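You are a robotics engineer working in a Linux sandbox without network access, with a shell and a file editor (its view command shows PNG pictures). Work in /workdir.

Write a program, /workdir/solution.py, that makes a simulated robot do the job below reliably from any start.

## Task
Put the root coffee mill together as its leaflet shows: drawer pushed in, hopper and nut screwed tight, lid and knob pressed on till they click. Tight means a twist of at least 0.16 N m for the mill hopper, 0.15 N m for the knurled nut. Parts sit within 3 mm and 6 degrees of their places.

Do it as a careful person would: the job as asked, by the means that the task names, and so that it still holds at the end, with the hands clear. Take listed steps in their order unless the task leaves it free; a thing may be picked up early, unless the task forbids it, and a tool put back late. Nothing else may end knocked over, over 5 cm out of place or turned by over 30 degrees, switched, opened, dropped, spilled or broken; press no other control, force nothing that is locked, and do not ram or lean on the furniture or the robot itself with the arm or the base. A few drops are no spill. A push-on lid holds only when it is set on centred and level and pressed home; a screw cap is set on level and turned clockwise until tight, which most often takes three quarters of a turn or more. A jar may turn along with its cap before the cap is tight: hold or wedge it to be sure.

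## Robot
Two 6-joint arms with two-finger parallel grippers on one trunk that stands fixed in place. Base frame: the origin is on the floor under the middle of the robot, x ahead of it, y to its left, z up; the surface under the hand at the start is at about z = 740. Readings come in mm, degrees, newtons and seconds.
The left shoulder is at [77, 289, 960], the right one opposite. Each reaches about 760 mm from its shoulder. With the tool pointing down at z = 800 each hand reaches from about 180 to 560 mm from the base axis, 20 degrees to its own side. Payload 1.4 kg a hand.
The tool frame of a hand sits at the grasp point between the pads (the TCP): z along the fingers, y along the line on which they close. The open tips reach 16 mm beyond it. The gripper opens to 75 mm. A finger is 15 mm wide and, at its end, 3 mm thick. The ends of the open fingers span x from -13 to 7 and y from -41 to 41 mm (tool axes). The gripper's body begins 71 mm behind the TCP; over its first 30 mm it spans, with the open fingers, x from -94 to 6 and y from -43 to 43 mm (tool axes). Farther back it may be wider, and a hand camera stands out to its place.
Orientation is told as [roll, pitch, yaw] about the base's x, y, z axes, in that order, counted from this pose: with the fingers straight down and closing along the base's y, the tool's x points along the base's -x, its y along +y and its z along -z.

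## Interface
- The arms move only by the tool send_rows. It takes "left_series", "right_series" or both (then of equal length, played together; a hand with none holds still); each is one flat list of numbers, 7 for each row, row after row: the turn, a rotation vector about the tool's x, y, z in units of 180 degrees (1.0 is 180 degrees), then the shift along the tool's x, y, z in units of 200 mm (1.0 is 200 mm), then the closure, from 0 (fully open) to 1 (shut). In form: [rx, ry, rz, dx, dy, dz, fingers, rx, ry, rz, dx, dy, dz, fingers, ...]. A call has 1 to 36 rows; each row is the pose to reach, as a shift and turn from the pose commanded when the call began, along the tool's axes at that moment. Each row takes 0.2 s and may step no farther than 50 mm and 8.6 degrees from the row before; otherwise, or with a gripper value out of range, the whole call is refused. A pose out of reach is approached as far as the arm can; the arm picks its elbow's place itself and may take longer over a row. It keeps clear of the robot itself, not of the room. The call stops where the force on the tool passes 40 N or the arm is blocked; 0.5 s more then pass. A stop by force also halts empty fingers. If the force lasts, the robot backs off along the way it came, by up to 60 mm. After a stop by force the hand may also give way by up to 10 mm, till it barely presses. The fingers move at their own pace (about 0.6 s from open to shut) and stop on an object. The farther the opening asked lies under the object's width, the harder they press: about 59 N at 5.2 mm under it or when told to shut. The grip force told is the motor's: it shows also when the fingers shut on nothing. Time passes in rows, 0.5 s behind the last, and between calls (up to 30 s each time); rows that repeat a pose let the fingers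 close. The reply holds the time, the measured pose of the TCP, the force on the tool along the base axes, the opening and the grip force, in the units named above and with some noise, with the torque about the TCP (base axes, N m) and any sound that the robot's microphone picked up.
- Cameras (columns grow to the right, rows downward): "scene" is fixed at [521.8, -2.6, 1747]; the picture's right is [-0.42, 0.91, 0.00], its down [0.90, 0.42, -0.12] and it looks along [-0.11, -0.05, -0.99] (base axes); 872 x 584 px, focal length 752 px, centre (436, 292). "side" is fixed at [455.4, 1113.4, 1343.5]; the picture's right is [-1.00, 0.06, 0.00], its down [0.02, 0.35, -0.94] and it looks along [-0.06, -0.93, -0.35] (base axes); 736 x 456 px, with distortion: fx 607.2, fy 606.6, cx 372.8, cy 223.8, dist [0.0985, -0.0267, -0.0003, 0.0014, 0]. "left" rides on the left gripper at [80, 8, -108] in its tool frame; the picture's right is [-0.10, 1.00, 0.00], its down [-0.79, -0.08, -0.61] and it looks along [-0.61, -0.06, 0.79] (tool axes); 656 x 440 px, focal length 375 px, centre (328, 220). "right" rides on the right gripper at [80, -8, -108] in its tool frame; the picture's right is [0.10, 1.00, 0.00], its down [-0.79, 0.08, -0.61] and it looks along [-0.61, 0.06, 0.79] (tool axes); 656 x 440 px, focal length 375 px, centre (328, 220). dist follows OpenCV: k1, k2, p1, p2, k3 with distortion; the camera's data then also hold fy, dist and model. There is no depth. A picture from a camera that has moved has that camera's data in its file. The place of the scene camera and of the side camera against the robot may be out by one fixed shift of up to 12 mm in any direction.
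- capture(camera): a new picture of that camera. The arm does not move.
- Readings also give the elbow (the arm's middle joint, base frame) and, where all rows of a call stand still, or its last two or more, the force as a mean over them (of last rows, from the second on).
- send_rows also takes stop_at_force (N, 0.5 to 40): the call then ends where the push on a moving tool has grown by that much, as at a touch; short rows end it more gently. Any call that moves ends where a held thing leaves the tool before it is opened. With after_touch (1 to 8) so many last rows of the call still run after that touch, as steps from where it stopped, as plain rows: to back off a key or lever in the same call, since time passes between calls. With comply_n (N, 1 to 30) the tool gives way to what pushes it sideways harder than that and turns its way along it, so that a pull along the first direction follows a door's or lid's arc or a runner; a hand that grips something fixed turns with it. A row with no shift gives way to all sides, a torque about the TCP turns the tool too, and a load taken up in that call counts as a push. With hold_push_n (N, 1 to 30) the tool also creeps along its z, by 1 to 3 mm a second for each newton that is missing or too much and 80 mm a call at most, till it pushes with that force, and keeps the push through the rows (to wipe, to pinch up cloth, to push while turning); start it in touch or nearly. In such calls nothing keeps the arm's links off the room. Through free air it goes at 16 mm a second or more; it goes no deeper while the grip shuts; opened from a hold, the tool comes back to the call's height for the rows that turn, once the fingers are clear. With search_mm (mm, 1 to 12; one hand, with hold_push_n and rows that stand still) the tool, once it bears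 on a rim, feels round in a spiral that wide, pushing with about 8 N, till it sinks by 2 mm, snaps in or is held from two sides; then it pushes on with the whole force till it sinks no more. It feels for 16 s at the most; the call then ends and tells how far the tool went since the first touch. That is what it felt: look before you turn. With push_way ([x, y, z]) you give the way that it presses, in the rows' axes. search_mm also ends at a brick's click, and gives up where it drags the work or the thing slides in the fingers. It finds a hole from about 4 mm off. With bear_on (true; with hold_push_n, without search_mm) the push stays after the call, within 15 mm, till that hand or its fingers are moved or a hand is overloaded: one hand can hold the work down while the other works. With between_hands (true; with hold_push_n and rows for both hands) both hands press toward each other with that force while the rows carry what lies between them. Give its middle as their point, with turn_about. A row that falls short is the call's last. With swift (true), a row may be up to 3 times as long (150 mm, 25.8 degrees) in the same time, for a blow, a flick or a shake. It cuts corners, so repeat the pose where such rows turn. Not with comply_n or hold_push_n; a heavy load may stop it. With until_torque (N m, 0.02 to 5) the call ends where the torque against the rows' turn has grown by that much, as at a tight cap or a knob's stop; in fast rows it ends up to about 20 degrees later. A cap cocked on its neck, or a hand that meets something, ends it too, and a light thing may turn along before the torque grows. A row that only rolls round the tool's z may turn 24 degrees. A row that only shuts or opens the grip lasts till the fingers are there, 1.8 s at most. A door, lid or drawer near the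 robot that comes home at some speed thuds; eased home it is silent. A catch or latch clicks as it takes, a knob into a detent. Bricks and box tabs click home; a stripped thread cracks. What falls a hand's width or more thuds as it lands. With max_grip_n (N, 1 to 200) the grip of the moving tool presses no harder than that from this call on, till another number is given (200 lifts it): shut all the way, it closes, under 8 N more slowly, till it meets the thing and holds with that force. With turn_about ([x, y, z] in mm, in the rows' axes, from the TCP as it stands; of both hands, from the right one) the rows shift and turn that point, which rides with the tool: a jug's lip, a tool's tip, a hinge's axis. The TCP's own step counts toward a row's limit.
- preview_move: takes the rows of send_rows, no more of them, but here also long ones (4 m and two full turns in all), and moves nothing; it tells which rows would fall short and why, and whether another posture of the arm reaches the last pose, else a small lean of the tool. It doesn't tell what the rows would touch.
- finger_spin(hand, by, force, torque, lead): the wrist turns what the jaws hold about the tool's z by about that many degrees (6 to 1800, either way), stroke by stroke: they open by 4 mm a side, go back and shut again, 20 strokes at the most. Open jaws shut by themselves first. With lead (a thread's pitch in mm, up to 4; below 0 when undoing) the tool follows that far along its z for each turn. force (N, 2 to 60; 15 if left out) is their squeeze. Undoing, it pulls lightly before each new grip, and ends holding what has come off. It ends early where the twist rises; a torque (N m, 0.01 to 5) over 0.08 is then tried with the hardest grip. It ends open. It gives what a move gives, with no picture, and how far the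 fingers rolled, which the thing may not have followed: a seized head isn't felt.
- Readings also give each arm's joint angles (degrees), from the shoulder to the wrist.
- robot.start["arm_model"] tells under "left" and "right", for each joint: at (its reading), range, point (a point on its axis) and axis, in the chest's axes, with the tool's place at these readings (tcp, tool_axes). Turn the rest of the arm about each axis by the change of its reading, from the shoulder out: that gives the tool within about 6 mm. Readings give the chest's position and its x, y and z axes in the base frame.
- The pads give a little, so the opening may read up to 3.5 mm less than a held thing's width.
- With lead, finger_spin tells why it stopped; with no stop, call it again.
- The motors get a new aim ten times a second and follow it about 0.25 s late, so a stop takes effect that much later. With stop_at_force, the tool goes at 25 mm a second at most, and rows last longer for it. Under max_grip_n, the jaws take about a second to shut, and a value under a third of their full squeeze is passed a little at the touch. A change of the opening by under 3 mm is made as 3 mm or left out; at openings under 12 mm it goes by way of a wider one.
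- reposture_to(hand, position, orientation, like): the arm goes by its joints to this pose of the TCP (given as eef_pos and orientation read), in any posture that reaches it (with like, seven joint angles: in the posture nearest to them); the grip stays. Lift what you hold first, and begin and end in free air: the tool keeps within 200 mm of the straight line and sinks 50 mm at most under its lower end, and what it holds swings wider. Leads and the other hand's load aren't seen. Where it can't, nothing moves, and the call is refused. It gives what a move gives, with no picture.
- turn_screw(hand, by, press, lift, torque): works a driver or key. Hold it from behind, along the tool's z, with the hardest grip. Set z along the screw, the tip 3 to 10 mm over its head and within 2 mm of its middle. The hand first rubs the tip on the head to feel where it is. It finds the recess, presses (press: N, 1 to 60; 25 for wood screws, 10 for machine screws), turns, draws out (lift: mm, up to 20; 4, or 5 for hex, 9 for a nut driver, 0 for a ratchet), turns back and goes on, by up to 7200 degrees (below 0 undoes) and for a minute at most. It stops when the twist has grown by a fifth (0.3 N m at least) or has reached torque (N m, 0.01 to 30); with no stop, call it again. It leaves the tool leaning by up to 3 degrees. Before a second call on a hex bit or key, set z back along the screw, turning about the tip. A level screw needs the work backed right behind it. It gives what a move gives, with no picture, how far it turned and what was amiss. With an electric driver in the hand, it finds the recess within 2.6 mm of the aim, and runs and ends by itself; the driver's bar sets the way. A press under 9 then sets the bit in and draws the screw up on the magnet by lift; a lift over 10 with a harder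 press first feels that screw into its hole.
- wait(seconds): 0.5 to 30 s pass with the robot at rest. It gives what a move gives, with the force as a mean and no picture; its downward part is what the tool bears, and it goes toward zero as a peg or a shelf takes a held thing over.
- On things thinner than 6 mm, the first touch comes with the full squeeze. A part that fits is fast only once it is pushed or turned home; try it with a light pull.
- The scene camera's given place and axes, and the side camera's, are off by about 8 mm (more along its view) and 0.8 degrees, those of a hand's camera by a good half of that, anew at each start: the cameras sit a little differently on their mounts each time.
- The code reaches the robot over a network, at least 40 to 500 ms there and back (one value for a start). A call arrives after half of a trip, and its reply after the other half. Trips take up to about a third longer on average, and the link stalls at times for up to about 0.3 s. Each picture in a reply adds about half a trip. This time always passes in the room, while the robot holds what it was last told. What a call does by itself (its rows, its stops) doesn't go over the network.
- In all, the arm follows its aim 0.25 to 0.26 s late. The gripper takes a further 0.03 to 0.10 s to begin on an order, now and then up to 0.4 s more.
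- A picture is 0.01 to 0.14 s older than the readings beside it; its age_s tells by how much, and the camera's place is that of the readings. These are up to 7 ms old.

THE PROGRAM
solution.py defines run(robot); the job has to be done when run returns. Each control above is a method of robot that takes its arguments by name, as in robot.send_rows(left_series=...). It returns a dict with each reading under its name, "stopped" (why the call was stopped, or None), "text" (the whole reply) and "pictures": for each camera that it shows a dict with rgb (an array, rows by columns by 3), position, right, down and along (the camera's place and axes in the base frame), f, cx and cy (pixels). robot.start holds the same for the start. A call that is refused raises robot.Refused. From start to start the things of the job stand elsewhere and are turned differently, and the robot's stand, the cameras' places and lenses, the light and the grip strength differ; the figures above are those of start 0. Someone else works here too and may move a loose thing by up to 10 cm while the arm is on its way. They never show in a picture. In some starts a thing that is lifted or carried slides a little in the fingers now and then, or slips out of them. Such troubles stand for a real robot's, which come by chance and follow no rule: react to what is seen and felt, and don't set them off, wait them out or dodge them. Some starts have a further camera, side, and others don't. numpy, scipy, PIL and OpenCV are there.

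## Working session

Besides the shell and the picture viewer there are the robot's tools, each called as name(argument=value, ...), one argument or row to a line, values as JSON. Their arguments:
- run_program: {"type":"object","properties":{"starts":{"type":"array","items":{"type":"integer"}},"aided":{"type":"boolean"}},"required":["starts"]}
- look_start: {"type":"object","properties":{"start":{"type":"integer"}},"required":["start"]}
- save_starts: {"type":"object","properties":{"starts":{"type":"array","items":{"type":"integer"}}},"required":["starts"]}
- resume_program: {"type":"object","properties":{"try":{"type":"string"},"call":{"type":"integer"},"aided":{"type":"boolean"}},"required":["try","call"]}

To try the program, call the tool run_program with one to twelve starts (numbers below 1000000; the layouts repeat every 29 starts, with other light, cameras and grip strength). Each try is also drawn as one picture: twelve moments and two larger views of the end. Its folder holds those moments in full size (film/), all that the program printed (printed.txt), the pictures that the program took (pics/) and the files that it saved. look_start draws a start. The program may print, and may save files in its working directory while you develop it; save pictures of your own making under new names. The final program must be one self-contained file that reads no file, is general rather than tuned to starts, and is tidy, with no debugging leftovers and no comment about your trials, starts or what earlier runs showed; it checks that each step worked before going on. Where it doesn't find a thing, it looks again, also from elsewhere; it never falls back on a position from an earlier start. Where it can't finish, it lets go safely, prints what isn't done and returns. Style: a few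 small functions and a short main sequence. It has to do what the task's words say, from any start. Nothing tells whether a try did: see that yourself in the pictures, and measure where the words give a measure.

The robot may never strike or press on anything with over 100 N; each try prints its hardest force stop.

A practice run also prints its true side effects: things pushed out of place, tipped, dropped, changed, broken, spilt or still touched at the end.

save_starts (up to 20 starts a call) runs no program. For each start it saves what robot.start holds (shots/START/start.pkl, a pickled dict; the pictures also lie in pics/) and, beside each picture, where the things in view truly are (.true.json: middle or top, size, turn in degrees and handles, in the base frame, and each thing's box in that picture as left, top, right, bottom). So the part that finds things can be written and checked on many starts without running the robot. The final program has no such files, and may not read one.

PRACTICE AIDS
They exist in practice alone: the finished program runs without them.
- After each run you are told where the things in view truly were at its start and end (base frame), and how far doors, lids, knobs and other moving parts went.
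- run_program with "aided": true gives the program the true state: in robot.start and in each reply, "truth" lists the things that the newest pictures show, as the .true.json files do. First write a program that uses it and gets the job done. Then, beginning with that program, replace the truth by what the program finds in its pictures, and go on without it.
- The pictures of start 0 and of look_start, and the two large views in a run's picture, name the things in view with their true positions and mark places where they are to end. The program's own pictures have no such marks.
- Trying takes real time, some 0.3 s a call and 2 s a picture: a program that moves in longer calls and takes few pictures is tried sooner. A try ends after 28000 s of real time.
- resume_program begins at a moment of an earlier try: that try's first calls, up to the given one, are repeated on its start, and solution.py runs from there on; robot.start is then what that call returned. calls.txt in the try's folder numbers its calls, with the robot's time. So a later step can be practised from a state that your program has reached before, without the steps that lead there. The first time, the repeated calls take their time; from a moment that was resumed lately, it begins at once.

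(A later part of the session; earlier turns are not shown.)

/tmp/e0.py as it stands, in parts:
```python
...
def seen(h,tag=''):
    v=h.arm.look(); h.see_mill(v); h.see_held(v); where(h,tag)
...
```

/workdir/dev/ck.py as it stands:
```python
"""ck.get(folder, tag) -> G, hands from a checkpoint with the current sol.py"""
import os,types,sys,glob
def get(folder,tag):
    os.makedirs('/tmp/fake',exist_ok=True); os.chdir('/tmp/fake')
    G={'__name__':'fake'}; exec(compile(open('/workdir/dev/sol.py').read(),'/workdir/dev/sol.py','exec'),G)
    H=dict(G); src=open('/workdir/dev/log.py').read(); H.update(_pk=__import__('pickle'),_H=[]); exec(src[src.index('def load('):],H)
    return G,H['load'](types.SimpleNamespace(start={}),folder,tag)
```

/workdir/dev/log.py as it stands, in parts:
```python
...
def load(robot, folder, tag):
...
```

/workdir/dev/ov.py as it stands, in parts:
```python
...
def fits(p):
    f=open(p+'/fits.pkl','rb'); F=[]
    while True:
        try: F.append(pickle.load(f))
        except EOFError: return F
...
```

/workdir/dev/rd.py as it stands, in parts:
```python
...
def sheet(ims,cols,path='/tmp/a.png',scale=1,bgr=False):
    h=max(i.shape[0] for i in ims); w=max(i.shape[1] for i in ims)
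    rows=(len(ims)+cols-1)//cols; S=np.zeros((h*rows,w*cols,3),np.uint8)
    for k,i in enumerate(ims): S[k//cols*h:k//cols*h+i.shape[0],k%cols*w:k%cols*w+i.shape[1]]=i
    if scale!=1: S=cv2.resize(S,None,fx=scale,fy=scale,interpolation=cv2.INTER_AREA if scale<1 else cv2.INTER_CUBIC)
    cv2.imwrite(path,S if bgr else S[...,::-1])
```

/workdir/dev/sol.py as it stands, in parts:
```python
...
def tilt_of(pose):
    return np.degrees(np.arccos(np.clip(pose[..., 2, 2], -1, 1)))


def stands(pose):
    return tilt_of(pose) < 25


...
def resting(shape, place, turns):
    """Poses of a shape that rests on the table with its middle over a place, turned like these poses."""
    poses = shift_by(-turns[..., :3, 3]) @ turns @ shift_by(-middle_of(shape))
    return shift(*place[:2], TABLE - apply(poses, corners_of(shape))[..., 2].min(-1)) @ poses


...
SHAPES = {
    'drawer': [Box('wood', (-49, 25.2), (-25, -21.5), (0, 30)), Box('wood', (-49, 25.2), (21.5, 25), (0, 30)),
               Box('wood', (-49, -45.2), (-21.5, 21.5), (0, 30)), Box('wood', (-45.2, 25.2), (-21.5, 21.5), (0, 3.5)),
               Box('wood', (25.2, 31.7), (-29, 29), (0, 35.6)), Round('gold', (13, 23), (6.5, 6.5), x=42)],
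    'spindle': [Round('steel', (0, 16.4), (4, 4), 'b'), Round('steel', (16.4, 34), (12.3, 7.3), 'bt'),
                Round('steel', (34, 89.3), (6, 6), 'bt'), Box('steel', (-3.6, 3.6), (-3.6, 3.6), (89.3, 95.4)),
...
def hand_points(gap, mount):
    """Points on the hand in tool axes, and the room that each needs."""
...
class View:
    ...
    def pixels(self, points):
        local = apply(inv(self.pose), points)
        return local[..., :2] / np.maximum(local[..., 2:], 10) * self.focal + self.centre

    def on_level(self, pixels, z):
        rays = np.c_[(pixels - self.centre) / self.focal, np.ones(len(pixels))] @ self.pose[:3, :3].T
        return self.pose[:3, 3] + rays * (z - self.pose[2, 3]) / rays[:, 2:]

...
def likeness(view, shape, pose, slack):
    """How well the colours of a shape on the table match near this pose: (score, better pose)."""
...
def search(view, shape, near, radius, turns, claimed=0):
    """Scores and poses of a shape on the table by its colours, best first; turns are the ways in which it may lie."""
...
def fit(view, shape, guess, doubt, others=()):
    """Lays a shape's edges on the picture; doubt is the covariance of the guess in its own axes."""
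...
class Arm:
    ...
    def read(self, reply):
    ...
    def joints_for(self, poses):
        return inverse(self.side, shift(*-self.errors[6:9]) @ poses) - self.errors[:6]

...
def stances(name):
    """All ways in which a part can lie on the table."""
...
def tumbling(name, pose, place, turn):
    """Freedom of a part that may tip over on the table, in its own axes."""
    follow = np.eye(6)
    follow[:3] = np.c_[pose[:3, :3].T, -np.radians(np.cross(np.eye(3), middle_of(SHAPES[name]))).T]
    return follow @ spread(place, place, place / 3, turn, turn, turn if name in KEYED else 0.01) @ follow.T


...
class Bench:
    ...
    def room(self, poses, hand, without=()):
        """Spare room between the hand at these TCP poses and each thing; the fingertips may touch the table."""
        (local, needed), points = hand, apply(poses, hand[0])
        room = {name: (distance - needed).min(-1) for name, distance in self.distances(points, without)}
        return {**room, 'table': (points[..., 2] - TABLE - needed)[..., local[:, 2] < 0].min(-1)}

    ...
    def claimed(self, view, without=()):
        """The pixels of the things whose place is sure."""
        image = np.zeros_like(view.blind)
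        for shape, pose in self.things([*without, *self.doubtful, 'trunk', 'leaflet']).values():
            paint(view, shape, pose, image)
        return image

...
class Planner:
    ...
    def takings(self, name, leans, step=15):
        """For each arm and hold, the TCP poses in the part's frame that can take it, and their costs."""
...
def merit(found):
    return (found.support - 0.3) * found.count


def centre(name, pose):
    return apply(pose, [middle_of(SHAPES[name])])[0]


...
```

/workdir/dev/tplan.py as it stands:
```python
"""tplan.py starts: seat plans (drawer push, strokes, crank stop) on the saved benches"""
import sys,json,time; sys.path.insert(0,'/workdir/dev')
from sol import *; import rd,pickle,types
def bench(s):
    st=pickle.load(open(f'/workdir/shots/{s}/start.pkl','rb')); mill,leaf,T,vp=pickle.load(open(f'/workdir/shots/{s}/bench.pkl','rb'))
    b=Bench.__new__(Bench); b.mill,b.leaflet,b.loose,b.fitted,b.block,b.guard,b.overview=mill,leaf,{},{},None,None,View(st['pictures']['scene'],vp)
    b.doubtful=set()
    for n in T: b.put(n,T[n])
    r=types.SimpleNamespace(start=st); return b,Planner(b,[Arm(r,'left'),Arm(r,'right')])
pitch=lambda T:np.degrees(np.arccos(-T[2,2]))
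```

View /tmp/a.png

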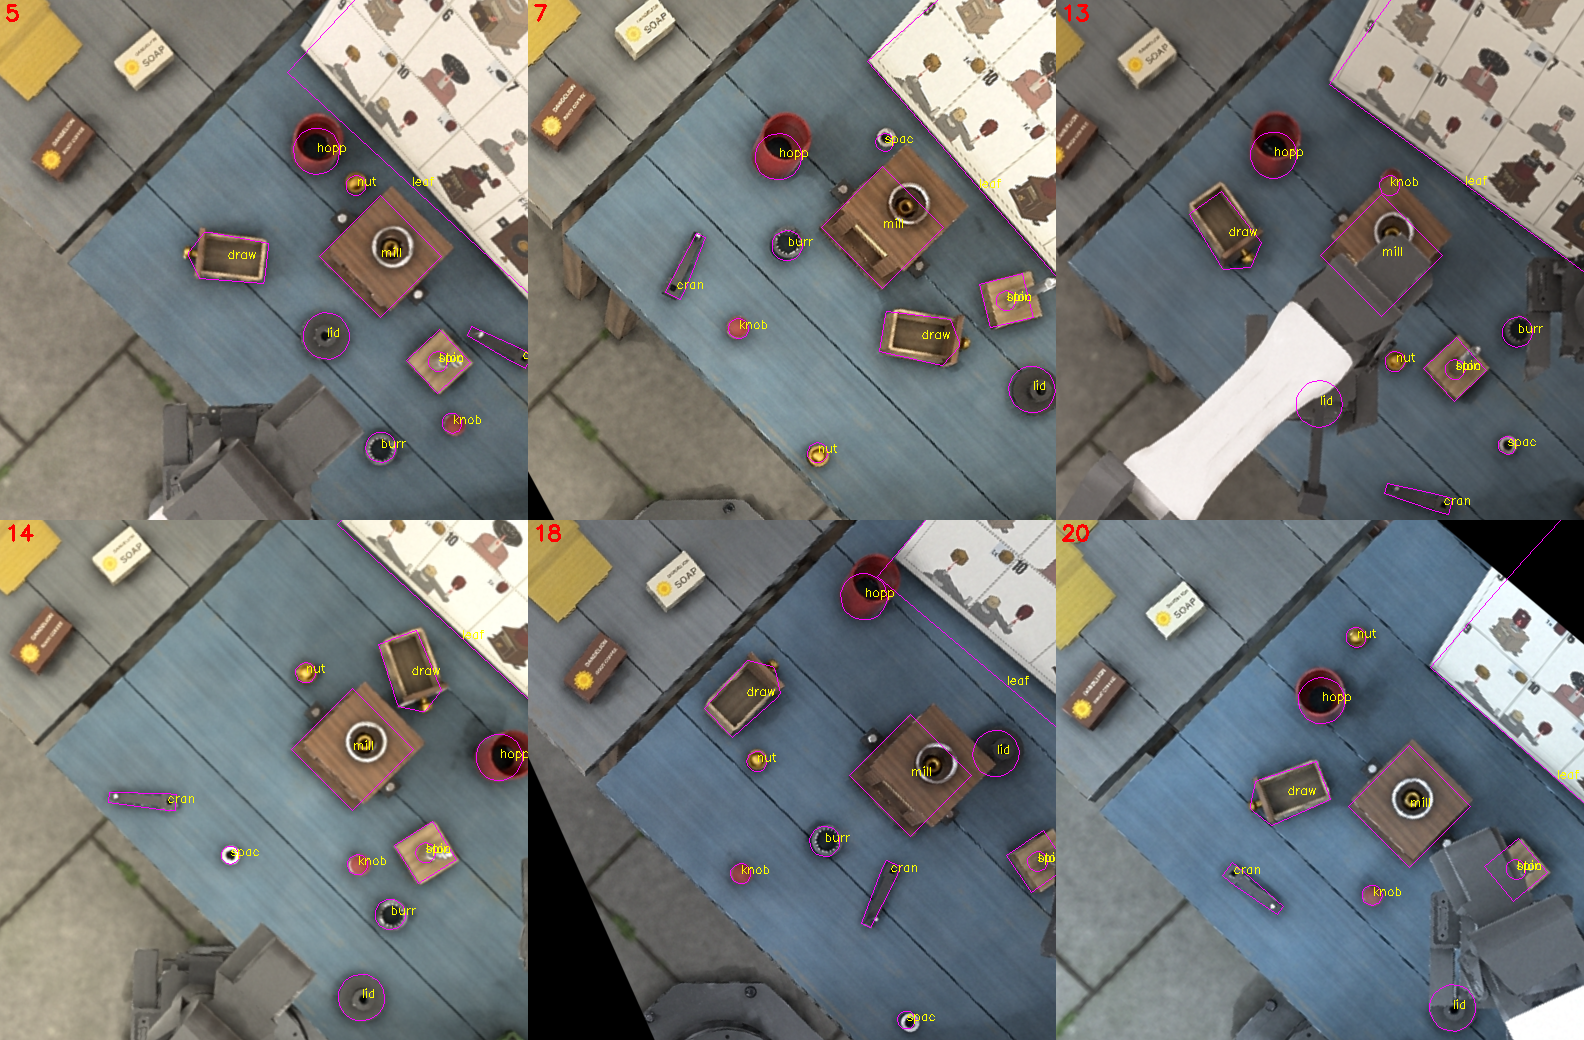

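```bash
cd /workdir/dev; cat > tight2.py <<'E'
from tplan import *
import sol
CASES={5:'nut',7:'spacer',13:'knob',14:'nut',18:'hopper',20:'nut'}
for s,n in CASES.items():
  for tilts in ((-12,0,12),(-24,-18,-12,-6,0,6,12,18,24)):
    b,P=bench(s)
    leans=np.array([(p,t) for p in np.arange(-35,63,2.5) for t in tilts])
    b.loose={k:v for k,v in b.loose.items() if k in (n,'spindle')}
    R=[]
    for arm,hold,tools,cost in P.takings(n,leans,4):
        for k in range(len(cost)):
            T=b.loose[n]@tools[k]; R.append((cost[k]-15*abs(T[2,1]),cost[k],arm,hold,T))
    R.sort(key=lambda r:r[1]); seen=set()
    for c0,c,arm,hold,T in R:
        t=round(np.degrees(np.arcsin(T[2,1])))
        if (t,arm.side) in seen or len(seen)>3: continue
        seen.add((t,arm.side)); r=b.room(T[None],hand_points(hold.opening,arm.mount),[n])
        print(s,n,round(c,1),round(c0,1),arm.side[0],arm.joints_for(T).round().astype(int).tolist(),'pitch %.0f tilt %.0f'%tuple(np.degrees(np.arcsin([-T[2,0],T[2,1]]))),{k:round(float(v[0]),1) for k,v in r.items() if v[0]<6})
    print()
E
OMP_NUM_THREADS=1 python tight2.py
```

```text
5 nut 9.9 6.8 r [21, 77, 32, 48, -4, -23] pitch 20 tilt -12 {'mill': -1.4}
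5 nut 32.6 32.6 r [16, 75, 36, 47, 16, -34] pitch 28 tilt 0 {'mill': -5.9}
5 nut 41.2 38.1 l [-32, 84, 31, 13, -16, -3] pitch 51 tilt -12 {'mill': -5.2, 'table': -4.1}

5 nut 9.6 5.0 r [23, 75, 36, 46, -9, -26] pitch 17 tilt -18 {'mill': 0.9}
5 nut 9.9 6.8 r [21, 77, 32, 48, -4, -23] pitch 20 tilt -12 {'mill': -1.4}
5 nut 11.3 5.2 r [25, 73, 42, 41, -15, -30] pitch 14 tilt -24 {'mill': -0.9}
5 nut 19.5 13.4 l [-32, 84, 31, 14, -12, -21] pitch 42 tilt -24 {'mill': -3.4}

7 spacer 17.6 14.5 r [8, 83, 30, 31, 38, -24] pitch 49 tilt 12 {'mill': -2.0, 'leaflet': -1.5, 'table': 0.2}

7 spacer 16.5 10.4 r [7, 80, 38, 21, 39, -6] pitch 44 tilt 24 {'mill': -1.9, 'table': -0.8}
7 spacer 17.6 14.5 r [8, 83, 30, 31, 38, -24] pitch 49 tilt 12 {'mill': -2.0, 'leaflet': -1.5, 'table': 0.2}
7 spacer 25.9 21.3 r [8, 79, 38, 23, 37, -13] pitch 47 tilt 18 {'mill': -4.5, 'table': -0.2}

13 knob 9.3 6.2 r [20, 76, 32, 50, -8, 50] pitch 20 tilt 12 {'mill': 0.5}

13 knob 8.6 2.5 r [15, 71, 45, 41, 8, 56] pitch 7 tilt 24 {}
13 knob 8.7 4.0 r [18, 72, 41, 44, -1, 54] pitch 14 tilt 18 {'mill': 1.0}
13 knob 9.3 6.2 r [20, 76, 32, 50, -8, 50] pitch 20 tilt 12 {'mill': 0.5}
13 knob 14.5 13.0 r [12, 73, 44, 37, 42, -45] pitch 47 tilt 6 {'mill': -3.5, 'leaflet': 0.4}

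14 nut 9.2 6.0 l [-29, 82, 34, 15, -13, 27] pitch 49 tilt 12 {'mill': 3.3}
14 nut 10.3 7.2 l [-28, 83, 31, 15, -8, -9] pitch 49 tilt -12 {'mill': 4.5, 'table': 2.5}
14 nut 17.2 17.2 l [-30, 84, 30, 17, -1, 1] pitch 50 tilt 0 {'mill': -3.9, 'table': 2.3}

14 nut 9.2 6.0 l [-29, 82, 34, 15, -13, 27] pitch 49 tilt 12 {'mill': 3.3}
14 nut 9.5 7.9 l [-30, 83, 31, 16, -7, 14] pitch 50 tilt 6 {'mill': 0.9, 'table': 4.3}
14 nut 10.3 7.2 l [-28, 83, 31, 15, -8, -9] pitch 49 tilt -12 {'mill': 4.5, 'table': 2.5}
14 nut 10.4 4.3 l [-27, 79, 41, 8, -4, -28] pitch 42 tilt -24 {'mill': 5.6}

18 hopper 7.7 4.6 r [17, 78, 42, -4, 6, -16] pitch 60 tilt -12 {}
18 hopper 8.1 8.1 r [14, 82, 35, 1, 13, -7] pitch 63 tilt 0 {'table': -0.3}
18 hopper 8.6 5.5 r [19, 79, 40, -2, -14, 21] pitch 60 tilt 12 {'table': 4.2}

18 hopper 7.2 5.6 r [15, 80, 39, -1, 9, -12] pitch 62 tilt -6 {'table': 3.7}
18 hopper 7.7 4.6 r [17, 78, 42, -4, 6, -16] pitch 60 tilt -12 {}
18 hopper 8.1 8.1 r [14, 82, 35, 1, 13, -7] pitch 63 tilt 0 {'table': -0.3}
18 hopper 8.6 5.5 r [19, 79, 40, -2, -14, 21] pitch 60 tilt 12 {'table': 4.2}

20 nut 7.2 4.0 r [22, 79, 40, 10, 6, -20] pitch 49 tilt -12 {}
20 nut 9.3 6.1 r [24, 80, 37, 13, -14, 27] pitch 49 tilt 12 {'mill': 3.4, 'table': 2.5}
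20 nut 9.9 9.9 r [20, 83, 31, 16, 8, -7] pitch 50 tilt 0 {'mill': -1.9, 'table': 2.3}

20 nut 6.9 5.3 r [21, 81, 35, 14, 7, -14] pitch 50 tilt -6 {'table': 4.3}
20 nut 7.2 4.0 r [22, 79, 40, 10, 6, -20] pitch 49 tilt -12 {}
20 nut 8.1 3.4 r [22, 77, 45, 6, 5, -27] pitch 47 tilt -18 {}
20 nut 8.8 4.1 r [22, 79, 39, 12, -8, 31] pitch 45 tilt 18 {}
```

```bash
cd /workdir; grep -n "TROUBLE\|EXAM\|CARRY\|STEP\|EVENT" runs/035_start13/dbg.txt | cut -c1-170 | head -50; cat runs/035_start13/printed.txt | tail -20; ls runs/035_start13
```

```text
14:[17] t=64 STEP slide_in drawer
15:[17] CARRY drawer left pitch 30 30 cost 2.2 tip 10 SEAT
78:[61] t=195 STEP set_on spindle
79:[61] CARRY spindle right pitch 23 23 cost 1.4 tip 55 SEAT
143:[96] t=312 STEP set_on burr
144:[96] CARRY burr right pitch 30 30 cost 2.6 tip 7 SEAT
159:[108] EVENT {'stopped': 'stopped in row 6 (right hand): the held thing left the tool; the commanded pose is now the measured one'}
160:[108] TROUBLE the right arm did not arrive: stopped in row 6 (right hand): the held thing left the tool; the commanded pose is now the measured one
204:[119]    EXAM burr False [ 440.5 -213.8  760.4] -> [ 440.5 -213.8  760.4] tilt 60
207:[121]    EXAM burr False [ 346.8 -223.3  758.9] -> [ 346.8 -223.3  758.9] tilt 90
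246:[125]    EXAM burr False [ 430.4 -216.3  748.2] -> [ 430.4 -216.3  748.2] tilt 1
285:[129]    EXAM burr False [ 439.8 -214.   760.4] -> [ 439.8 -214.   760.4] tilt 60
324:[133]    EXAM burr True [156.9 -39.1 758.9] -> [151.7 -60.2 759.8] tilt 82
325:[133] TROUBLE there is no way to take the burr
369:[144]    EXAM burr True [156.9 -36.9 758.9] -> [146.4 -49.4 759.8] tilt 83
370:[144] TROUBLE there is no way to take the burr
414:[155]    EXAM burr True [ 156.4 -156.7  758.9] -> [ 160.3 -165.5  759.2] tilt 92
415:[155] TROUBLE there is no way to take the burr
459:[166]    EXAM burr True [156.5 -38.8 758.9] -> [150.  -51.4 759.7] tilt 83
460:[166] TROUBLE there is no way to take the burr
504:[177]    EXAM burr True [156.7 -36.  758.9] -> [149.9 -50.9 759.7] tilt 83
505:[177] TROUBLE there is no way to take the burr
549:[188]    EXAM burr False [ 214.5 -108.4  758.9] -> [ 214.5 -108.4  758.9] tilt 90
588:[192]    EXAM burr False [156.9 -43.3 758.9] -> [156.9 -43.3 758.9] tilt 90
627:[196]    EXAM burr True [149.9 -50.9 759.7] -> [149.9 -61.1 759.7] tilt 97
628:[196] TROUBLE there is no way to take the burr
672:[207]    EXAM burr True [156.8 -37.6 758.9] -> [150.1 -64.  759.7] tilt 96
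673:[207] TROUBLE there is no way to take the burr
717:[218]    EXAM burr True [156.4 -41.9 758.9] -> [149.8 -64.7 759.7] tilt 97
718:[218] TROUBLE there is no way to take the burr
762:[229]    EXAM burr True [156.9 -41.1 758.9] -> [149.4 -58.2 759.7] tilt 83
763:[229] TROUBLE there is no way to take the burr
807:[240]    EXAM burr True [156.9 -42.9 758.9] -> [149.6 -64.8 759.7] tilt 97
808:[240] TROUBLE there is no way to take the burr
852:[251]    EXAM burr False [ 214.2 -108.8  758.9] -> [ 214.2 -108.8  758.9] tilt 90
891:[255]    EXAM burr True [157.5 -39.9 758.9] -> [151.3 -65.8 759.6] tilt 96
892:[255] TROUBLE there is no way to take the burr
936:[266]    EXAM burr True [156.6 -36.7 758.9] -> [151.  -55.9 759.7] tilt 97
937:[266] TROUBLE there is no way to take the burr
981:[277]    EXAM burr True [156.9 -40.9 758.9] -> [149.9 -56.4 759.7] tilt 83
982:[277] TROUBLE there is no way to take the burr
983:[277] t=981 STEP let_go hands
Trouble with the burr: the right arm did not arrive: stopped in row 6 (right hand): the held thing left the tool; the commanded pose is now the measured one
Trouble with the burr: there is no way to take the burr
Trouble with the burr: there is no way to take the burr
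Trouble with the burr: there is no way to take the burr
Trouble with the burr: there is no way to take the burr
Trouble with the burr: there is no way to take the burr
Trouble with the burr: there is no way to take the burr
Trouble with the burr: there is no way to take the burr
Trouble with the burr: there is no way to take the burr
Trouble with the burr: there is no way to take the burr
Trouble with the burr: there is no way to take the burr
Trouble with the burr: there is no way to take the burr
Trouble with the burr: there is no way to take the burr
Trouble with the burr: there is no way to take the burr
Not done: burr, hopper, lid, spacer, crank, nut, knob
calls.txt
ck_0.pkl
ck_1.pkl
ck_10.pkl
ck_2.pkl
dbg.txt
film
film.png
fits.pkl
log.pkl
pics
printed.txt
solution.py
```

```bash
cd /workdir; cat dev/where.py; cat dev/rd.py; sed -n 159,206p runs/035_start13/dbg.txt | cut -c1-120 | grep -v "fit burr" ; grep -c . runs/035_start13/calls.txt; sed -n 108,135p runs/035_start13/calls.txt | cut -c1-80
```

```text
"""where.py RUN x y z a b [max]: crops of hand pictures around a base point"""
import sys,pickle,glob,cv2,numpy as np; sys.path.insert(0,'/workdir/dev'); import rd, ov
p=sorted(glob.glob(f'/workdir/runs/{sys.argv[1]}*'))[0]; P=np.array([*map(float,sys.argv[2:5]),1]); a,b=map(int,sys.argv[5:7]); mx=int((sys.argv+[24])[7])
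L=rd.load(p,False); V={f['n']:f['view'] for f in ov.fits(p)}; ims=[]
for n,v in V.items():
    if a<=n<=b and L[n][2]['pictures']:
        pc=list(L[n][2]['pictures'].values())[0]; l=np.linalg.inv(v)@P
        if l[2]<20: continue
        u=l[:2]/l[2]*pc['f']+(pc['cx'],pc['cy'])
        if 5<u[0]<650 and 5<u[1]<435: ims.append((n,pc,u,l[2]))
print([i[0] for i in ims]); ims=ims[::len(ims)//mx+1]; out=[]
for n,pc,u,d in ims:
    im=cv2.imdecode(np.frombuffer(pc['rgb'],np.uint8),1); z=200/(140*pc['f']/d)
    im=cv2.warpAffine(im,np.array([[z,0,100-z*u[0]],[0,z,100-z*u[1]]]),(200,200),flags=cv2.INTER_CUBIC); cv2.putText(im,str(n),(3,14),0,0.5,(255,255,255),1); out.append(im)
rd.sheet(out,6,bgr=True)
import pickle,cv2,numpy as np,glob
np.set_printoptions(precision=2,suppress=True,linewidth=170)
def load(run,img=True):
    p=glob.glob(f'/workdir/runs/{run:03d}_*')[0] if isinstance(run,int) else run
    f=open(p+'/log.pkl','rb'); L=[]
    while True:
        try: n,kw,o=pickle.load(f)
        except EOFError: break
        for c,pc in o.get('pictures',{}).items():
            if img: pc['rgb']=np.ascontiguousarray(cv2.imdecode(np.frombuffer(pc['rgb'],np.uint8),1)[...,::-1])
        L.append((n,kw,o))
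    return L
def sheet(ims,cols,path='/tmp/a.png',scale=1,bgr=False):
    h=max(i.shape[0] for i in ims); w=max(i.shape[1] for i in ims)
    rows=(len(ims)+cols-1)//cols; S=np.zeros((h*rows,w*cols,3),np.uint8)
    for k,i in enumerate(ims): S[k//cols*h:k//cols*h+i.shape[0],k%cols*w:k%cols*w+i.shape[1]]=i
    if scale!=1: S=cv2.resize(S,None,fx=scale,fy=scale,interpolation=cv2.INTER_AREA if scale<1 else cv2.INTER_CUBIC)
    cv2.imwrite(path,S if bgr else S[...,::-1])
[108] EVENT {'stopped': 'stopped in row 6 (right hand): the held thing left the tool; the commanded pose is now the meas
[108] TROUBLE the right arm did not arrive: stopped in row 6 (right hand): the held thing left the tool; the commanded p
[108] t=347 recover
[111]   follow r 6 miss [ 0.8 -0.2  0.2] 
[111] t=355 survey
[112]   follow r 82 miss [ 0.7 -0.3  1.4] 
[113]    DOUBTFUL {'knob', 'burr'}
[116]   follow r 81 miss [2.4 2.2 3.6] 
[117]   fit mill s=0.60 n=423 d=[-4.9 -3.6  0.3 -0.7  0.8 -0.2]
[118]   follow r 55 miss [-1.4  0.1 -1.1] 
[119]   fit mill s=0.53 n=159 d=[ 1.8  1.5 -0.4  0.3 -0.2  0.1]
[119]    EXAM burr False [ 440.5 -213.8  760.4] -> [ 440.5 -213.8  760.4] tilt 60
[120]   follow r 53 miss [-1.8  0.9 -1. ] 
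[121]   fit mill s=0.37 n=414 d=[-3.2 -1.4 -1.3 -0.2  0.8  0.1]
279
108 346.6 s send_rows
109 347.9 s send_rows
110 350.8 s send_rows
111 355.0 s send_rows
112 362.4 s send_rows
113 362.7 s capture
114 365.0 s capture
115 374.9 s send_rows
116 376.2 s send_rows
117 376.5 s capture
118 387.8 s send_rows
119 388.1 s capture
120 395.9 s send_rows
121 396.1 s capture
122 401.6 s send_rows
123 401.9 s capture
124 412.6 s send_rows
125 412.9 s capture
126 422.6 s send_rows
127 422.8 s capture
128 434.0 s send_rows
129 434.3 s capture
130 442.9 s send_rows
131 443.2 s capture
132 451.8 s send_rows
133 452.0 s capture
134 455.5 s send_rows
135 459.7 s send_rows
```

```bash
cd /workdir; OMP_NUM_THREADS=1 python dev/where.py 035_start13 444 -247 759 100 130
```

```text
[101, 103, 107, 117, 119, 121, 123, 125, 127, 129]
```

View /tmp/a.png

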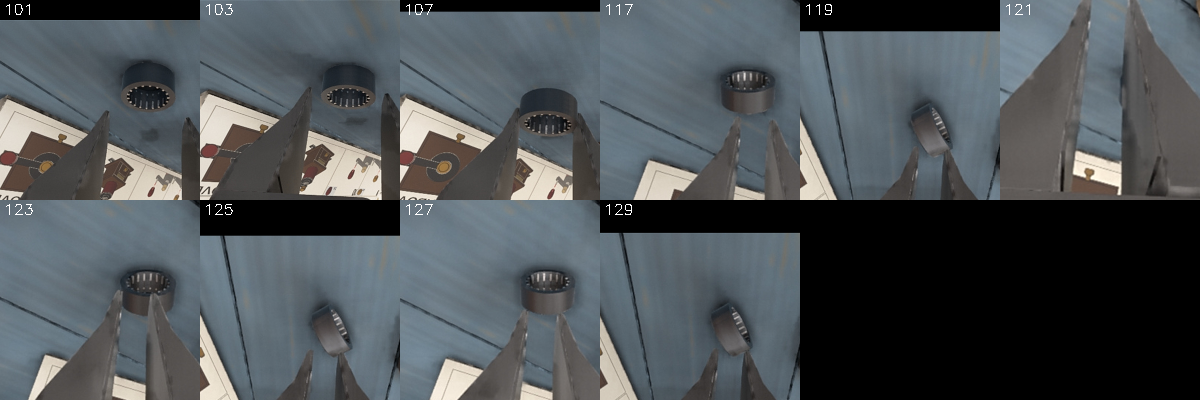

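```bash
cd /workdir; cat dev/ov.py | head -40; sed -n 159,206p runs/035_start13/dbg.txt | grep "fit burr" | cut -c1-100 | head -40; python - <<'E'
import pickle
d=pickle.load(open('/workdir/runs/035_start13/ck_2.pkl','rb'))
print(d['bench']['loose']['burr'][:3,3], d['bench']['mill'][:3,3])
E
```

```text
"""ov.py RUN n1 n2 .. | all | name : overlays of the fits; -z zoom crops"""
import sys,pickle,glob,cv2,numpy as np; sys.path.insert(0,'/workdir/dev'); import rd
def fits(p):
    f=open(p+'/fits.pkl','rb'); F=[]
    while True:
        try: F.append(pickle.load(f))
        except EOFError: return F
if __name__=='__main__':
    a=sys.argv[1:]; opt={x[1]:x[2:] for x in a if x[0]=='-'}; a=[x for x in a if x[0]!='-']
    p=sorted(glob.glob(f'/workdir/runs/{a[0]}*'))[0]; L=rd.load(p,False); F=fits(p); ims=[]
    ns=[]
    for x in a[1:]:
        if x.isdigit(): ns.append(int(x))
        elif ':' in x: lo,hi=map(int,x.split(':')); ns+=[n for n in range(lo,min(hi+1,len(L))) if L[n][2]['pictures']]
        else: ns+=sorted({f['n'] for f in F if x in('all',f['name'])})
    z=float(opt.get('z') or 1)
    for n in ns:
        im=cv2.imdecode(np.frombuffer(list(L[n][2]['pictures'].values())[0]['rgb'],np.uint8),1); h,w=im.shape[:2]
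        cx,cy=map(int,opt['c'].split(',')) if 'c' in opt else (w/2,h/2)
        W,H=(int(opt['w']),int(opt['w'])) if 'w' in opt else (656,440)
        M=np.array([[z,0,W/2-z*cx],[0,z,H/2-z*cy]]); im=cv2.warpAffine(im,M,(W,H),flags=cv2.INTER_CUBIC); k=0
        for f in F:
            if f['n']==n and f['count'] and 'n' not in opt:
                for px,col in list(zip(f['px'],((255,128,0),(0,255,0) if f['name']=='mill' else (255,0,255))))[0 if 'g' in opt else 1:]:
                    for u in px*z+M[:,2]:
                        if 0<=u[0]<W-1 and 0<=u[1]<H-1: im[int(round(u[1])),int(round(u[0]))]=col
                k+=1; cv2.putText(im,f"{f['name']} {f['support']:.2f}",(3,14+14*k),0,0.45,(0,255,255),1)
        cv2.putText(im,str(n),(3,14),0,0.5,(255,255,255),1); ims.append(im)
    rd.sheet(ims,int(opt.get('k') or min(len(ims),3)),scale=float(opt.get('s') or 1),bgr=True)
[117]   fit burr s=0.33 n=245 d=[ 0.2  2.7 -1.2  1.6  3.3 13.6]
[117]   fit burr s=0.30 n=247 d=[-0.8 -1.6 -0.9  1.8  3.6 11.8]
[117]   fit burr s=0.31 n=247 d=[ -1.    2.   -0.1   0.    4.2 -12.2]
[117]   fit burr s=0.34 n=245 d=[ -1.2  -1.1  -1.2  -0.    3.8 -11.7]
[117]   fit burr s=0.23 n=252 d=[ 0.3  0.2  0.1 -1.2  1.9  1.1]
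[117]   fit burr s=0.25 n=251 d=[ 0.1  1.2 -0.4  4.8  0.7 -2.8]
[117]   fit burr s=0.18 n=253 d=[ 3.7  3.8 -1.9 12.   9.6 15.3]
[117]   fit burr s=0.11 n=255 d=[-0.9  1.5  3.3 12.9 10.3 12.2]
[117]   fit burr s=0.21 n=242 d=[ 1.1 -1.9 -1.  14.9  7.1 -9.5]
[117]   fit burr s=0.17 n=245 d=[ 1.3  0.7  1.5 -6.7 13.9  0.5]
[117]   fit burr s=0.17 n=245 d=[ 0.7  0.5 -2.7 -6.5 13.5  0.6]
[117]   fit burr s=0.22 n=235 d=[-2.1 -2.   1.7 -7.8 13.4  8.9]
[117]   fit burr s=0.21 n=263 d=[ -1.3   0.6   0.2  -9.5 -17.4   0. ]
[117]   fit burr s=0.18 n=261 d=[ 0.6 -0.3 -0.4 -0.1  1.  -0. ]
[117]   fit burr s=0.20 n=258 d=[ 0.8  0.8 -0.4 13.   5.3  5.5]
[117]   fit burr s=0.24 n=250 d=[ -3.4   4.5   1.1  22.3  10.8 -12.9]
[117]   fit burr s=0.18 n=238 d=[ 1.  -0.7 -0.5 -2.9 -0.2 -2.8]
[117]   fit burr s=0.19 n=255 d=[  1.7   3.5   1.7 -26.6   6.1 -13.9]
[117]   fit burr s=0.14 n=249 d=[  3.3  -1.1  -1.8 -23.5 -13.1   0.6]
[117]   fit burr s=0.17 n=248 d=[ -0.8   1.6   2.7 -24.2 -11.5   3.8]
[117]   fit burr s=0.16 n=262 d=[ -2.9   1.7   0.1 -15.6 -17.6  -7.9]
[117]   fit burr s=0.17 n=230 d=[-0.1  0.1 -0.   1.6  0.1 -1.5]
[117]   fit burr s=0.17 n=230 d=[ 0.2 -0.3  0.3  1.6  0.  -1.5]
[117]   fit burr s=0.19 n=252 d=[ 2.7  3.7 -0.7 22.8 -5.6  9.7]
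[119]   fit burr s=0.26 n=221 d=[ 0.7 -1.   0.4 -1.  -4.5 -0.3]
[119]   fit burr s=0.27 n=217 d=[ 0.7 -1.1  0.2 -0.9 -3.7 -1.4]
[119]   fit burr s=0.28 n=221 d=[ 0.9 -0.8 -0.9 -1.1 -5.1 -0. ]
[119]   fit burr s=0.28 n=226 d=[-1.  -2.4 -0.3 -0.3 -0.9 -0.4]
[119]   fit burr s=0.14 n=223 d=[-1.1  0.2  0.1  0.2  0.7 -0. ]
[119]   fit burr s=0.13 n=251 d=[-4.  -3.5 -0.2  0.6 -0.4 -0.4]
[119]   fit burr s=0.15 n=249 d=[-2.9 -0.6  0.1 -2.8 -2.2  1.1]
[119]   fit burr s=0.14 n=244 d=[-2.2 -1.8 -0.7  0.9 -1.  -0.9]
[119]   fit burr s=0.13 n=244 d=[-3.1 -3.8 -0.6  3.  -0.8 -2.1]
[119]   fit burr s=0.16 n=253 d=[-2.  -2.4  0.3  5.4  2.9  1.2]
[ 432.24175173 -213.90784431  740.        ] [526.44031293 -42.9122098  740.        ]
```

```bash
cd /workdir; python dev/ov.py 035_start13 113 117 119 133 -n -k2
```

```text
(no output)
```

View /tmp/a.png

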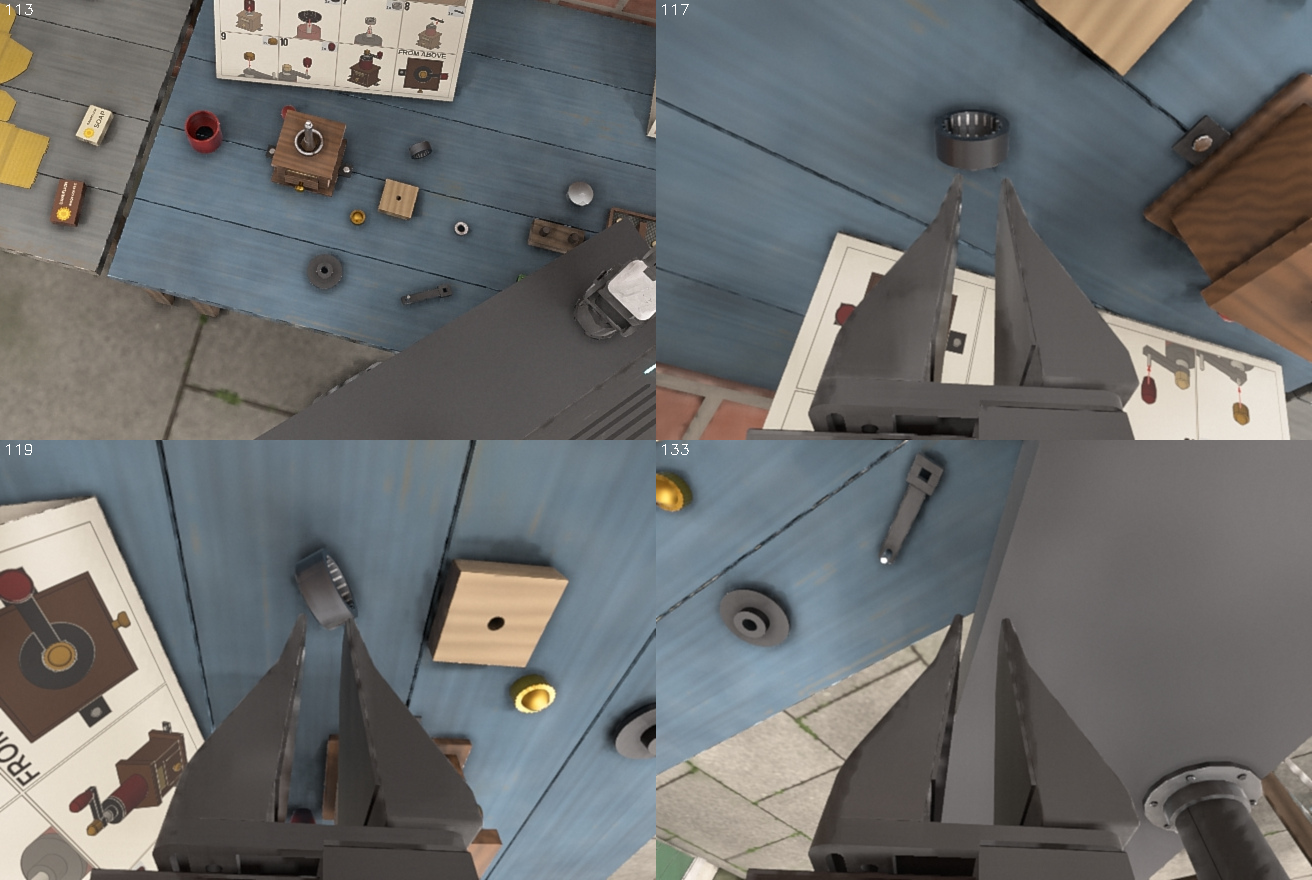

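```bash
cd /workdir; cat > dev/views.py <<'E'
"""views of a run with the current sol.py: R=Run(folder,tag); R.view(n)"""
import sys; sys.path.insert(0,'/workdir/dev')
import ck,rd,ov,cv2,numpy as np
class Run:
    def __init__(s,folder,tag):
        s.G,s.h=ck.get(folder,tag); p='/workdir/runs/'+folder; s.L=rd.load(p,False); s.V={f['n']:f['view'] for f in ov.fits(p)}
    def view(s,n):
        o=s.L[n][2]; (c,pc),=o['pictures'].items(); pc=dict(pc,rgb=cv2.imdecode(np.frombuffer(pc['rgb'],np.uint8),1)[...,::-1])
        if c=='scene': return s.G['View'](pc)
        a=next(a for a in s.h.arms if a.side==c); v=s.G['HandView'](pc,a.mount,o[c+'_finger_gap']); v.pose=s.V[n]; return v
    def draw(s,v,shape,pose,others=(),z=3,w=300):
        G=s.G; e=G['edges_in_view'](v,shape,pose,others); px=v.pixels(G['apply'](pose,e[:,:3])); c=px.mean(0) if len(px) else v.pixels(pose[None,:3,3])[0]
        M=np.array([[z,0,w/2-z*c[0]],[0,z,w/2-z*c[1]]]); im=cv2.warpAffine(v.rgb.astype(np.uint8),M,(w,w),flags=cv2.INTER_CUBIC)
        for u in px*z+M[:,2]:
            if 0<=u[0]<w-1 and 0<=u[1]<w-1: im[int(round(u[1])),int(round(u[0]))]=(255,0,255)
        return im
E
cat > /tmp/t.py <<'E'
from views import *
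R=Run('035_start13','2'); globals().update({k:v for k,v in R.G.items() if k[:2]!='__'})
b=R.h.bench; name='burr'; shape=SHAPES[name]; b.doubtful.add(name); ims=[]
for (n1,n2),place in (((117,119),(440,-214,760)),((123,125),(430,-216,748)),((131,133),(157,-39,759))):
    place=np.array(place,float); options=None
    for n in (n1,n2):
        if n not in R.V: print('no',n); break
        view=R.view(n)
        if options is None:
            found=search(view,shape,place,40,stances(name),b.claimed(view)); print(n,[(round(s,2),round(tilt_of(p))) for s,p in found])
            place=centre(name,found[0][1]); guesses=[likeness(view,shape,pose,10) for pose in resting(shape,place,stances(name))]
            options=[(0,pose,0) for _,pose in sorted(guesses,key=first,reverse=True)[:24]]
        tried,options=options,[]
        for score,pose,_ in tried:
            found=fit(view,shape,pose,tumbling(name,pose,3,9 if n==n1 else 3))
            level=centre(name,resting(shape,place,found.pose))[2]
            pose=resting(shape,view.on_level(view.pixels(centre(name,found.pose)[None]),level)[0],found.pose)
            options.append((score+merit(found)*(1.15 if stands(pose) else 1),pose,found.support))
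        options=sorted(options,key=first,reverse=True)[:10]
        print(n,[(round(s),round(tilt_of(p)),round(u,2),round(likeness(view,shape,p,2)[0],2)) for s,p,u in options[:5]])
        ims.append(R.draw(view,shape,options[0][1]))
rd.sheet(ims,6)
E
cd dev; cp /tmp/t.py t_exam.py; OMP_NUM_THREADS=1 python t_exam.py; for s in 0 9 25 5 7 18 21; do grep "fit burr" ../runs/035_start$s/dbg.txt | head -3 | cut -c1-36 | tr '\n' ' '; echo; done
```

```text
[98]   fit burr s=0.53 n=264 d=[ 0.  [98]   fit burr s=0.55 n=264 d=[-0.4 [109]   fit burr s=0.56 n=79 d=[-0.2 
[126]   fit burr s=0.32 n=261 d=[-0. [126]   fit burr s=0.44 n=261 d=[-1. [129]   fit burr s=0.37 n=254 d=[-0. 
[40]   fit burr s=0.34 n=269 d=[-0.5 [40]   fit burr s=0.37 n=269 d=[-0.2 [43]   fit burr s=0.48 n=267 d=[ 0.4 
[98]   fit burr s=0.51 n=268 d=[ 0.2 [98]   fit burr s=0.51 n=268 d=[-0.  [101]   fit burr s=0.44 n=260 d=[ 2. 
[99]   fit burr s=0.48 n=259 d=[ 0.5 [99]   fit burr s=0.49 n=259 d=[-0.2 [102]   fit burr s=0.47 n=243 d=[-0. 
[41]   fit burr s=0.48 n=268 d=[-0.  [41]   fit burr s=0.52 n=268 d=[-0.2 [44]   fit burr s=0.46 n=263 d=[-0.1 
[90]   fit burr s=0.37 n=271 d=[ 0.1 [90]   fit burr s=0.52 n=271 d=[-0.7 [101]   fit burr s=0.53 n=271 d=[-0. Traceback (most recent call last):
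  File "/workdir/dev/t_exam.py", line 8, in <module>
    view=R.view(n)
  File "/workdir/dev/views.py", line 10, in view
    a=next(a for a in s.h.arms if a.side==c); v=s.G['HandView'](pc,a.mount,o[c+'_finger_gap']); v.pose=s.V[n]; return v
                                                                           ~^^^^^^^^^^^^^^^^^
KeyError: 'right_finger_gap'
```

View /tmp/a.png

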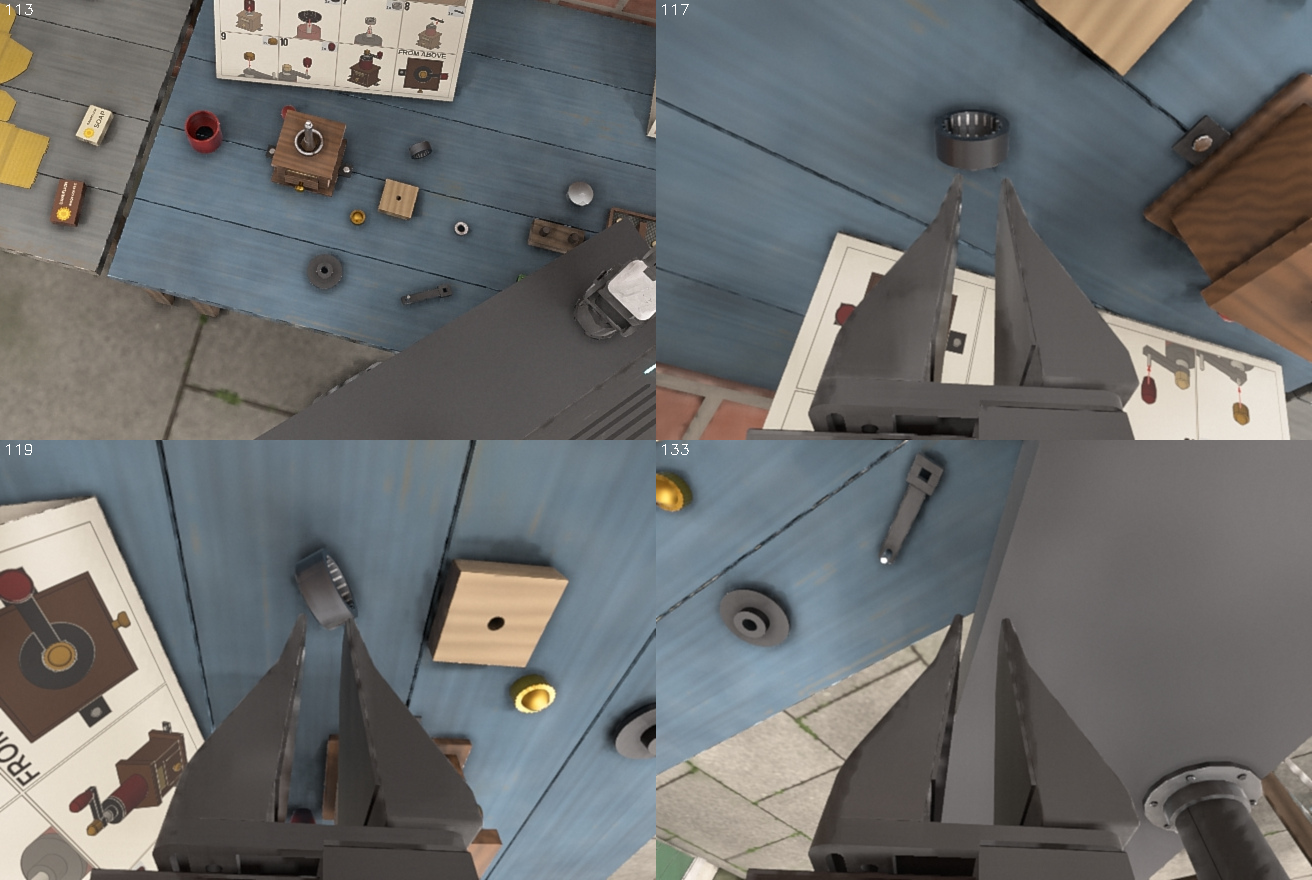

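```bash
cd /workdir/dev; python - <<'E'
s=open('views.py').read()
s=s.replace("o[c+'_finger_gap'])","next(s.L[k][2][c+'_finger_gap'] for k in range(n,-1,-1) if c+'_finger_gap' in s.L[k][2]))")
open('views.py','w').write(s)
E
OMP_NUM_THREADS=1 python t_exam.py
```

```text
117 [(0.51, 150)]
117 [(9, 87, np.float64(0.33), 0.52), (-1, 94, np.float64(0.3), 0.51), (-1, 87, np.float64(0.3), 0.52), (-1, 94, np.float64(0.29), 0.51), (-11, 31, np.float64(0.26), 0.52)]
119 [(3, 91, np.float64(0.28), 0.54), (-4, 89, np.float64(0.28), 0.54), (-6, 89, np.float64(0.28), 0.53), (-7, 93, np.float64(0.28), 0.52), (-48, 32, np.float64(0.13), 0.42)]
123 [(0.43, 150)]
123 [(24, 88, np.float64(0.42), 0.42), (6, 86, np.float64(0.33), 0.41), (4, 94, np.float64(0.32), 0.41), (1, 88, np.float64(0.3), 0.41), (-2, 60, np.float64(0.28), 0.4)]
125 [(25, 89, np.float64(0.3), 0.55), (6, 91, np.float64(0.3), 0.54), (5, 89, np.float64(0.3), 0.54), (0, 91, np.float64(0.3), 0.54), (-27, 117, np.float64(0.2), 0.48)]
131 [(0.33, 90)]
131 [(57, 90, np.float64(0.54), 0.32), (56, 90, np.float64(0.53), 0.32), (50, 90, np.float64(0.51), 0.14), (50, 90, np.float64(0.51), 0.32), (48, 90, np.float64(0.5), 0.32)]
133 [(81, 82, np.float64(0.47), 0.31), (79, 98, np.float64(0.47), 0.31), (41, 83, np.float64(0.24), 0.29), (41, 97, np.float64(0.25), 0.29), (39, 97, np.float64(0.24), 0.29)]
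```

View /tmp/a.png

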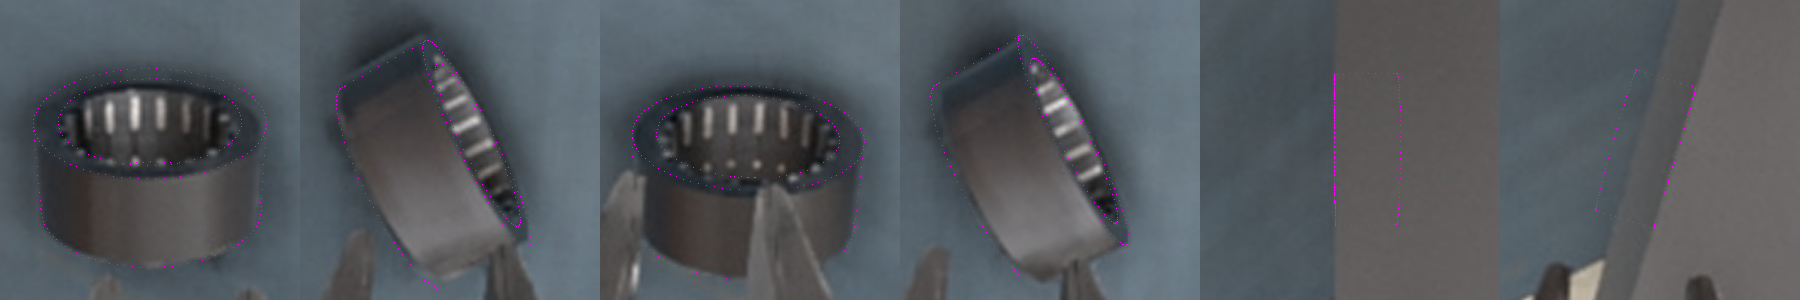

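```bash
cd /workdir; for r in runs/0[23]*; do if grep -q "left the tool\|SLID" $r/dbg.txt 2>/dev/null; then echo "== $r: $(grep -c CARRY $r/dbg.txt) carries"; awk '/CARRY/{c=$3} /EVENT.*left the tool/{print "   OUT",c,$1} /SLID/{printf "   slid %s %s;",c,$1}' $r/dbg.txt; echo; fi; done; cat runs/035_start9/printed.txt runs/035_start25/printed.txt runs/035_start0/printed.txt
```

```text
== runs/020_start0: 3 carries
   slid hopper [65];
== runs/021_start29: 13 carries
   slid crank [479];   slid knob [801];   slid knob [816];
== runs/021_start3: 12 carries

== runs/021_start4: 11 carries
   slid crank [434];
== runs/025_start29: 6 carries
   OUT drawer [46]

== runs/025_start3: 6 carries
   OUT nut [49]

== runs/025_start4: 6 carries
   slid spindle [73];   slid lid [243];
== runs/026_start0: 12 carries
   slid hopper [135];   slid crank [311];   slid knob [595];   slid knob [602];   slid knob [604];   slid knob [647];   slid knob [677];   slid knob [696];   slid knob [708];
== runs/026_start1: 14 carries
   slid crank [361];   slid crank [372];   slid crank [434];   slid crank [436];   slid crank [438];   slid crank [440];   slid crank [443];   slid crank [471];   slid crank [493];   slid crank [494];   slid crank [496];   slid knob [847];   slid knob [850];
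== runs/026_start2: 42 carries
   OUT lid [49]

== runs/026_start4: 12 carries
   slid crank [321];   OUT nut [349]
   slid knob [605];
== runs/026_start6: 10 carries
   slid burr [125];   slid knob [577];   slid knob [586];   slid knob [673];
== runs/027_start12: 0 carries
   slid  [28];
== runs/027_start3: 0 carries
   slid  [30];
== runs/028_start0: 0 carries
   OUT  [117]

== runs/028_start3: 0 carries
   slid  [32];   OUT  [168]

== runs/032_start7: 15 carries
   OUT burr [99]
   OUT burr [126]

== runs/034_start2: 11 carries
   slid burr [167];   slid burr [178];   slid hopper [206];   OUT nut [699]
   slid knob [809];
== runs/034_start7: 15 carries
   slid hopper [153];   slid knob [900];   slid knob [905];   slid knob [910];   slid knob [923];   slid knob [925];
== runs/035_start13: 3 carries
   OUT burr [108]

== runs/035_start18: 6 carries
   slid drawer [83];
== runs/035_start25: 12 carries
   slid knob [565];
== runs/035_start7: 8 carries
   slid drawer [28];   slid spindle [70];
== runs/035_start9: 12 carries
   slid burr [142];   slid hopper [168];   OUT hopper [171]
   slid hopper [196];   slid crank [371];   slid crank [382];   slid knob [672];
Trouble with the hopper: the left arm did not arrive: stopped in row 8 (left hand): the held thing left the tool; the commanded pose is now the measured one
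The mill is put together.
The mill is put together.
The mill is put together.
```

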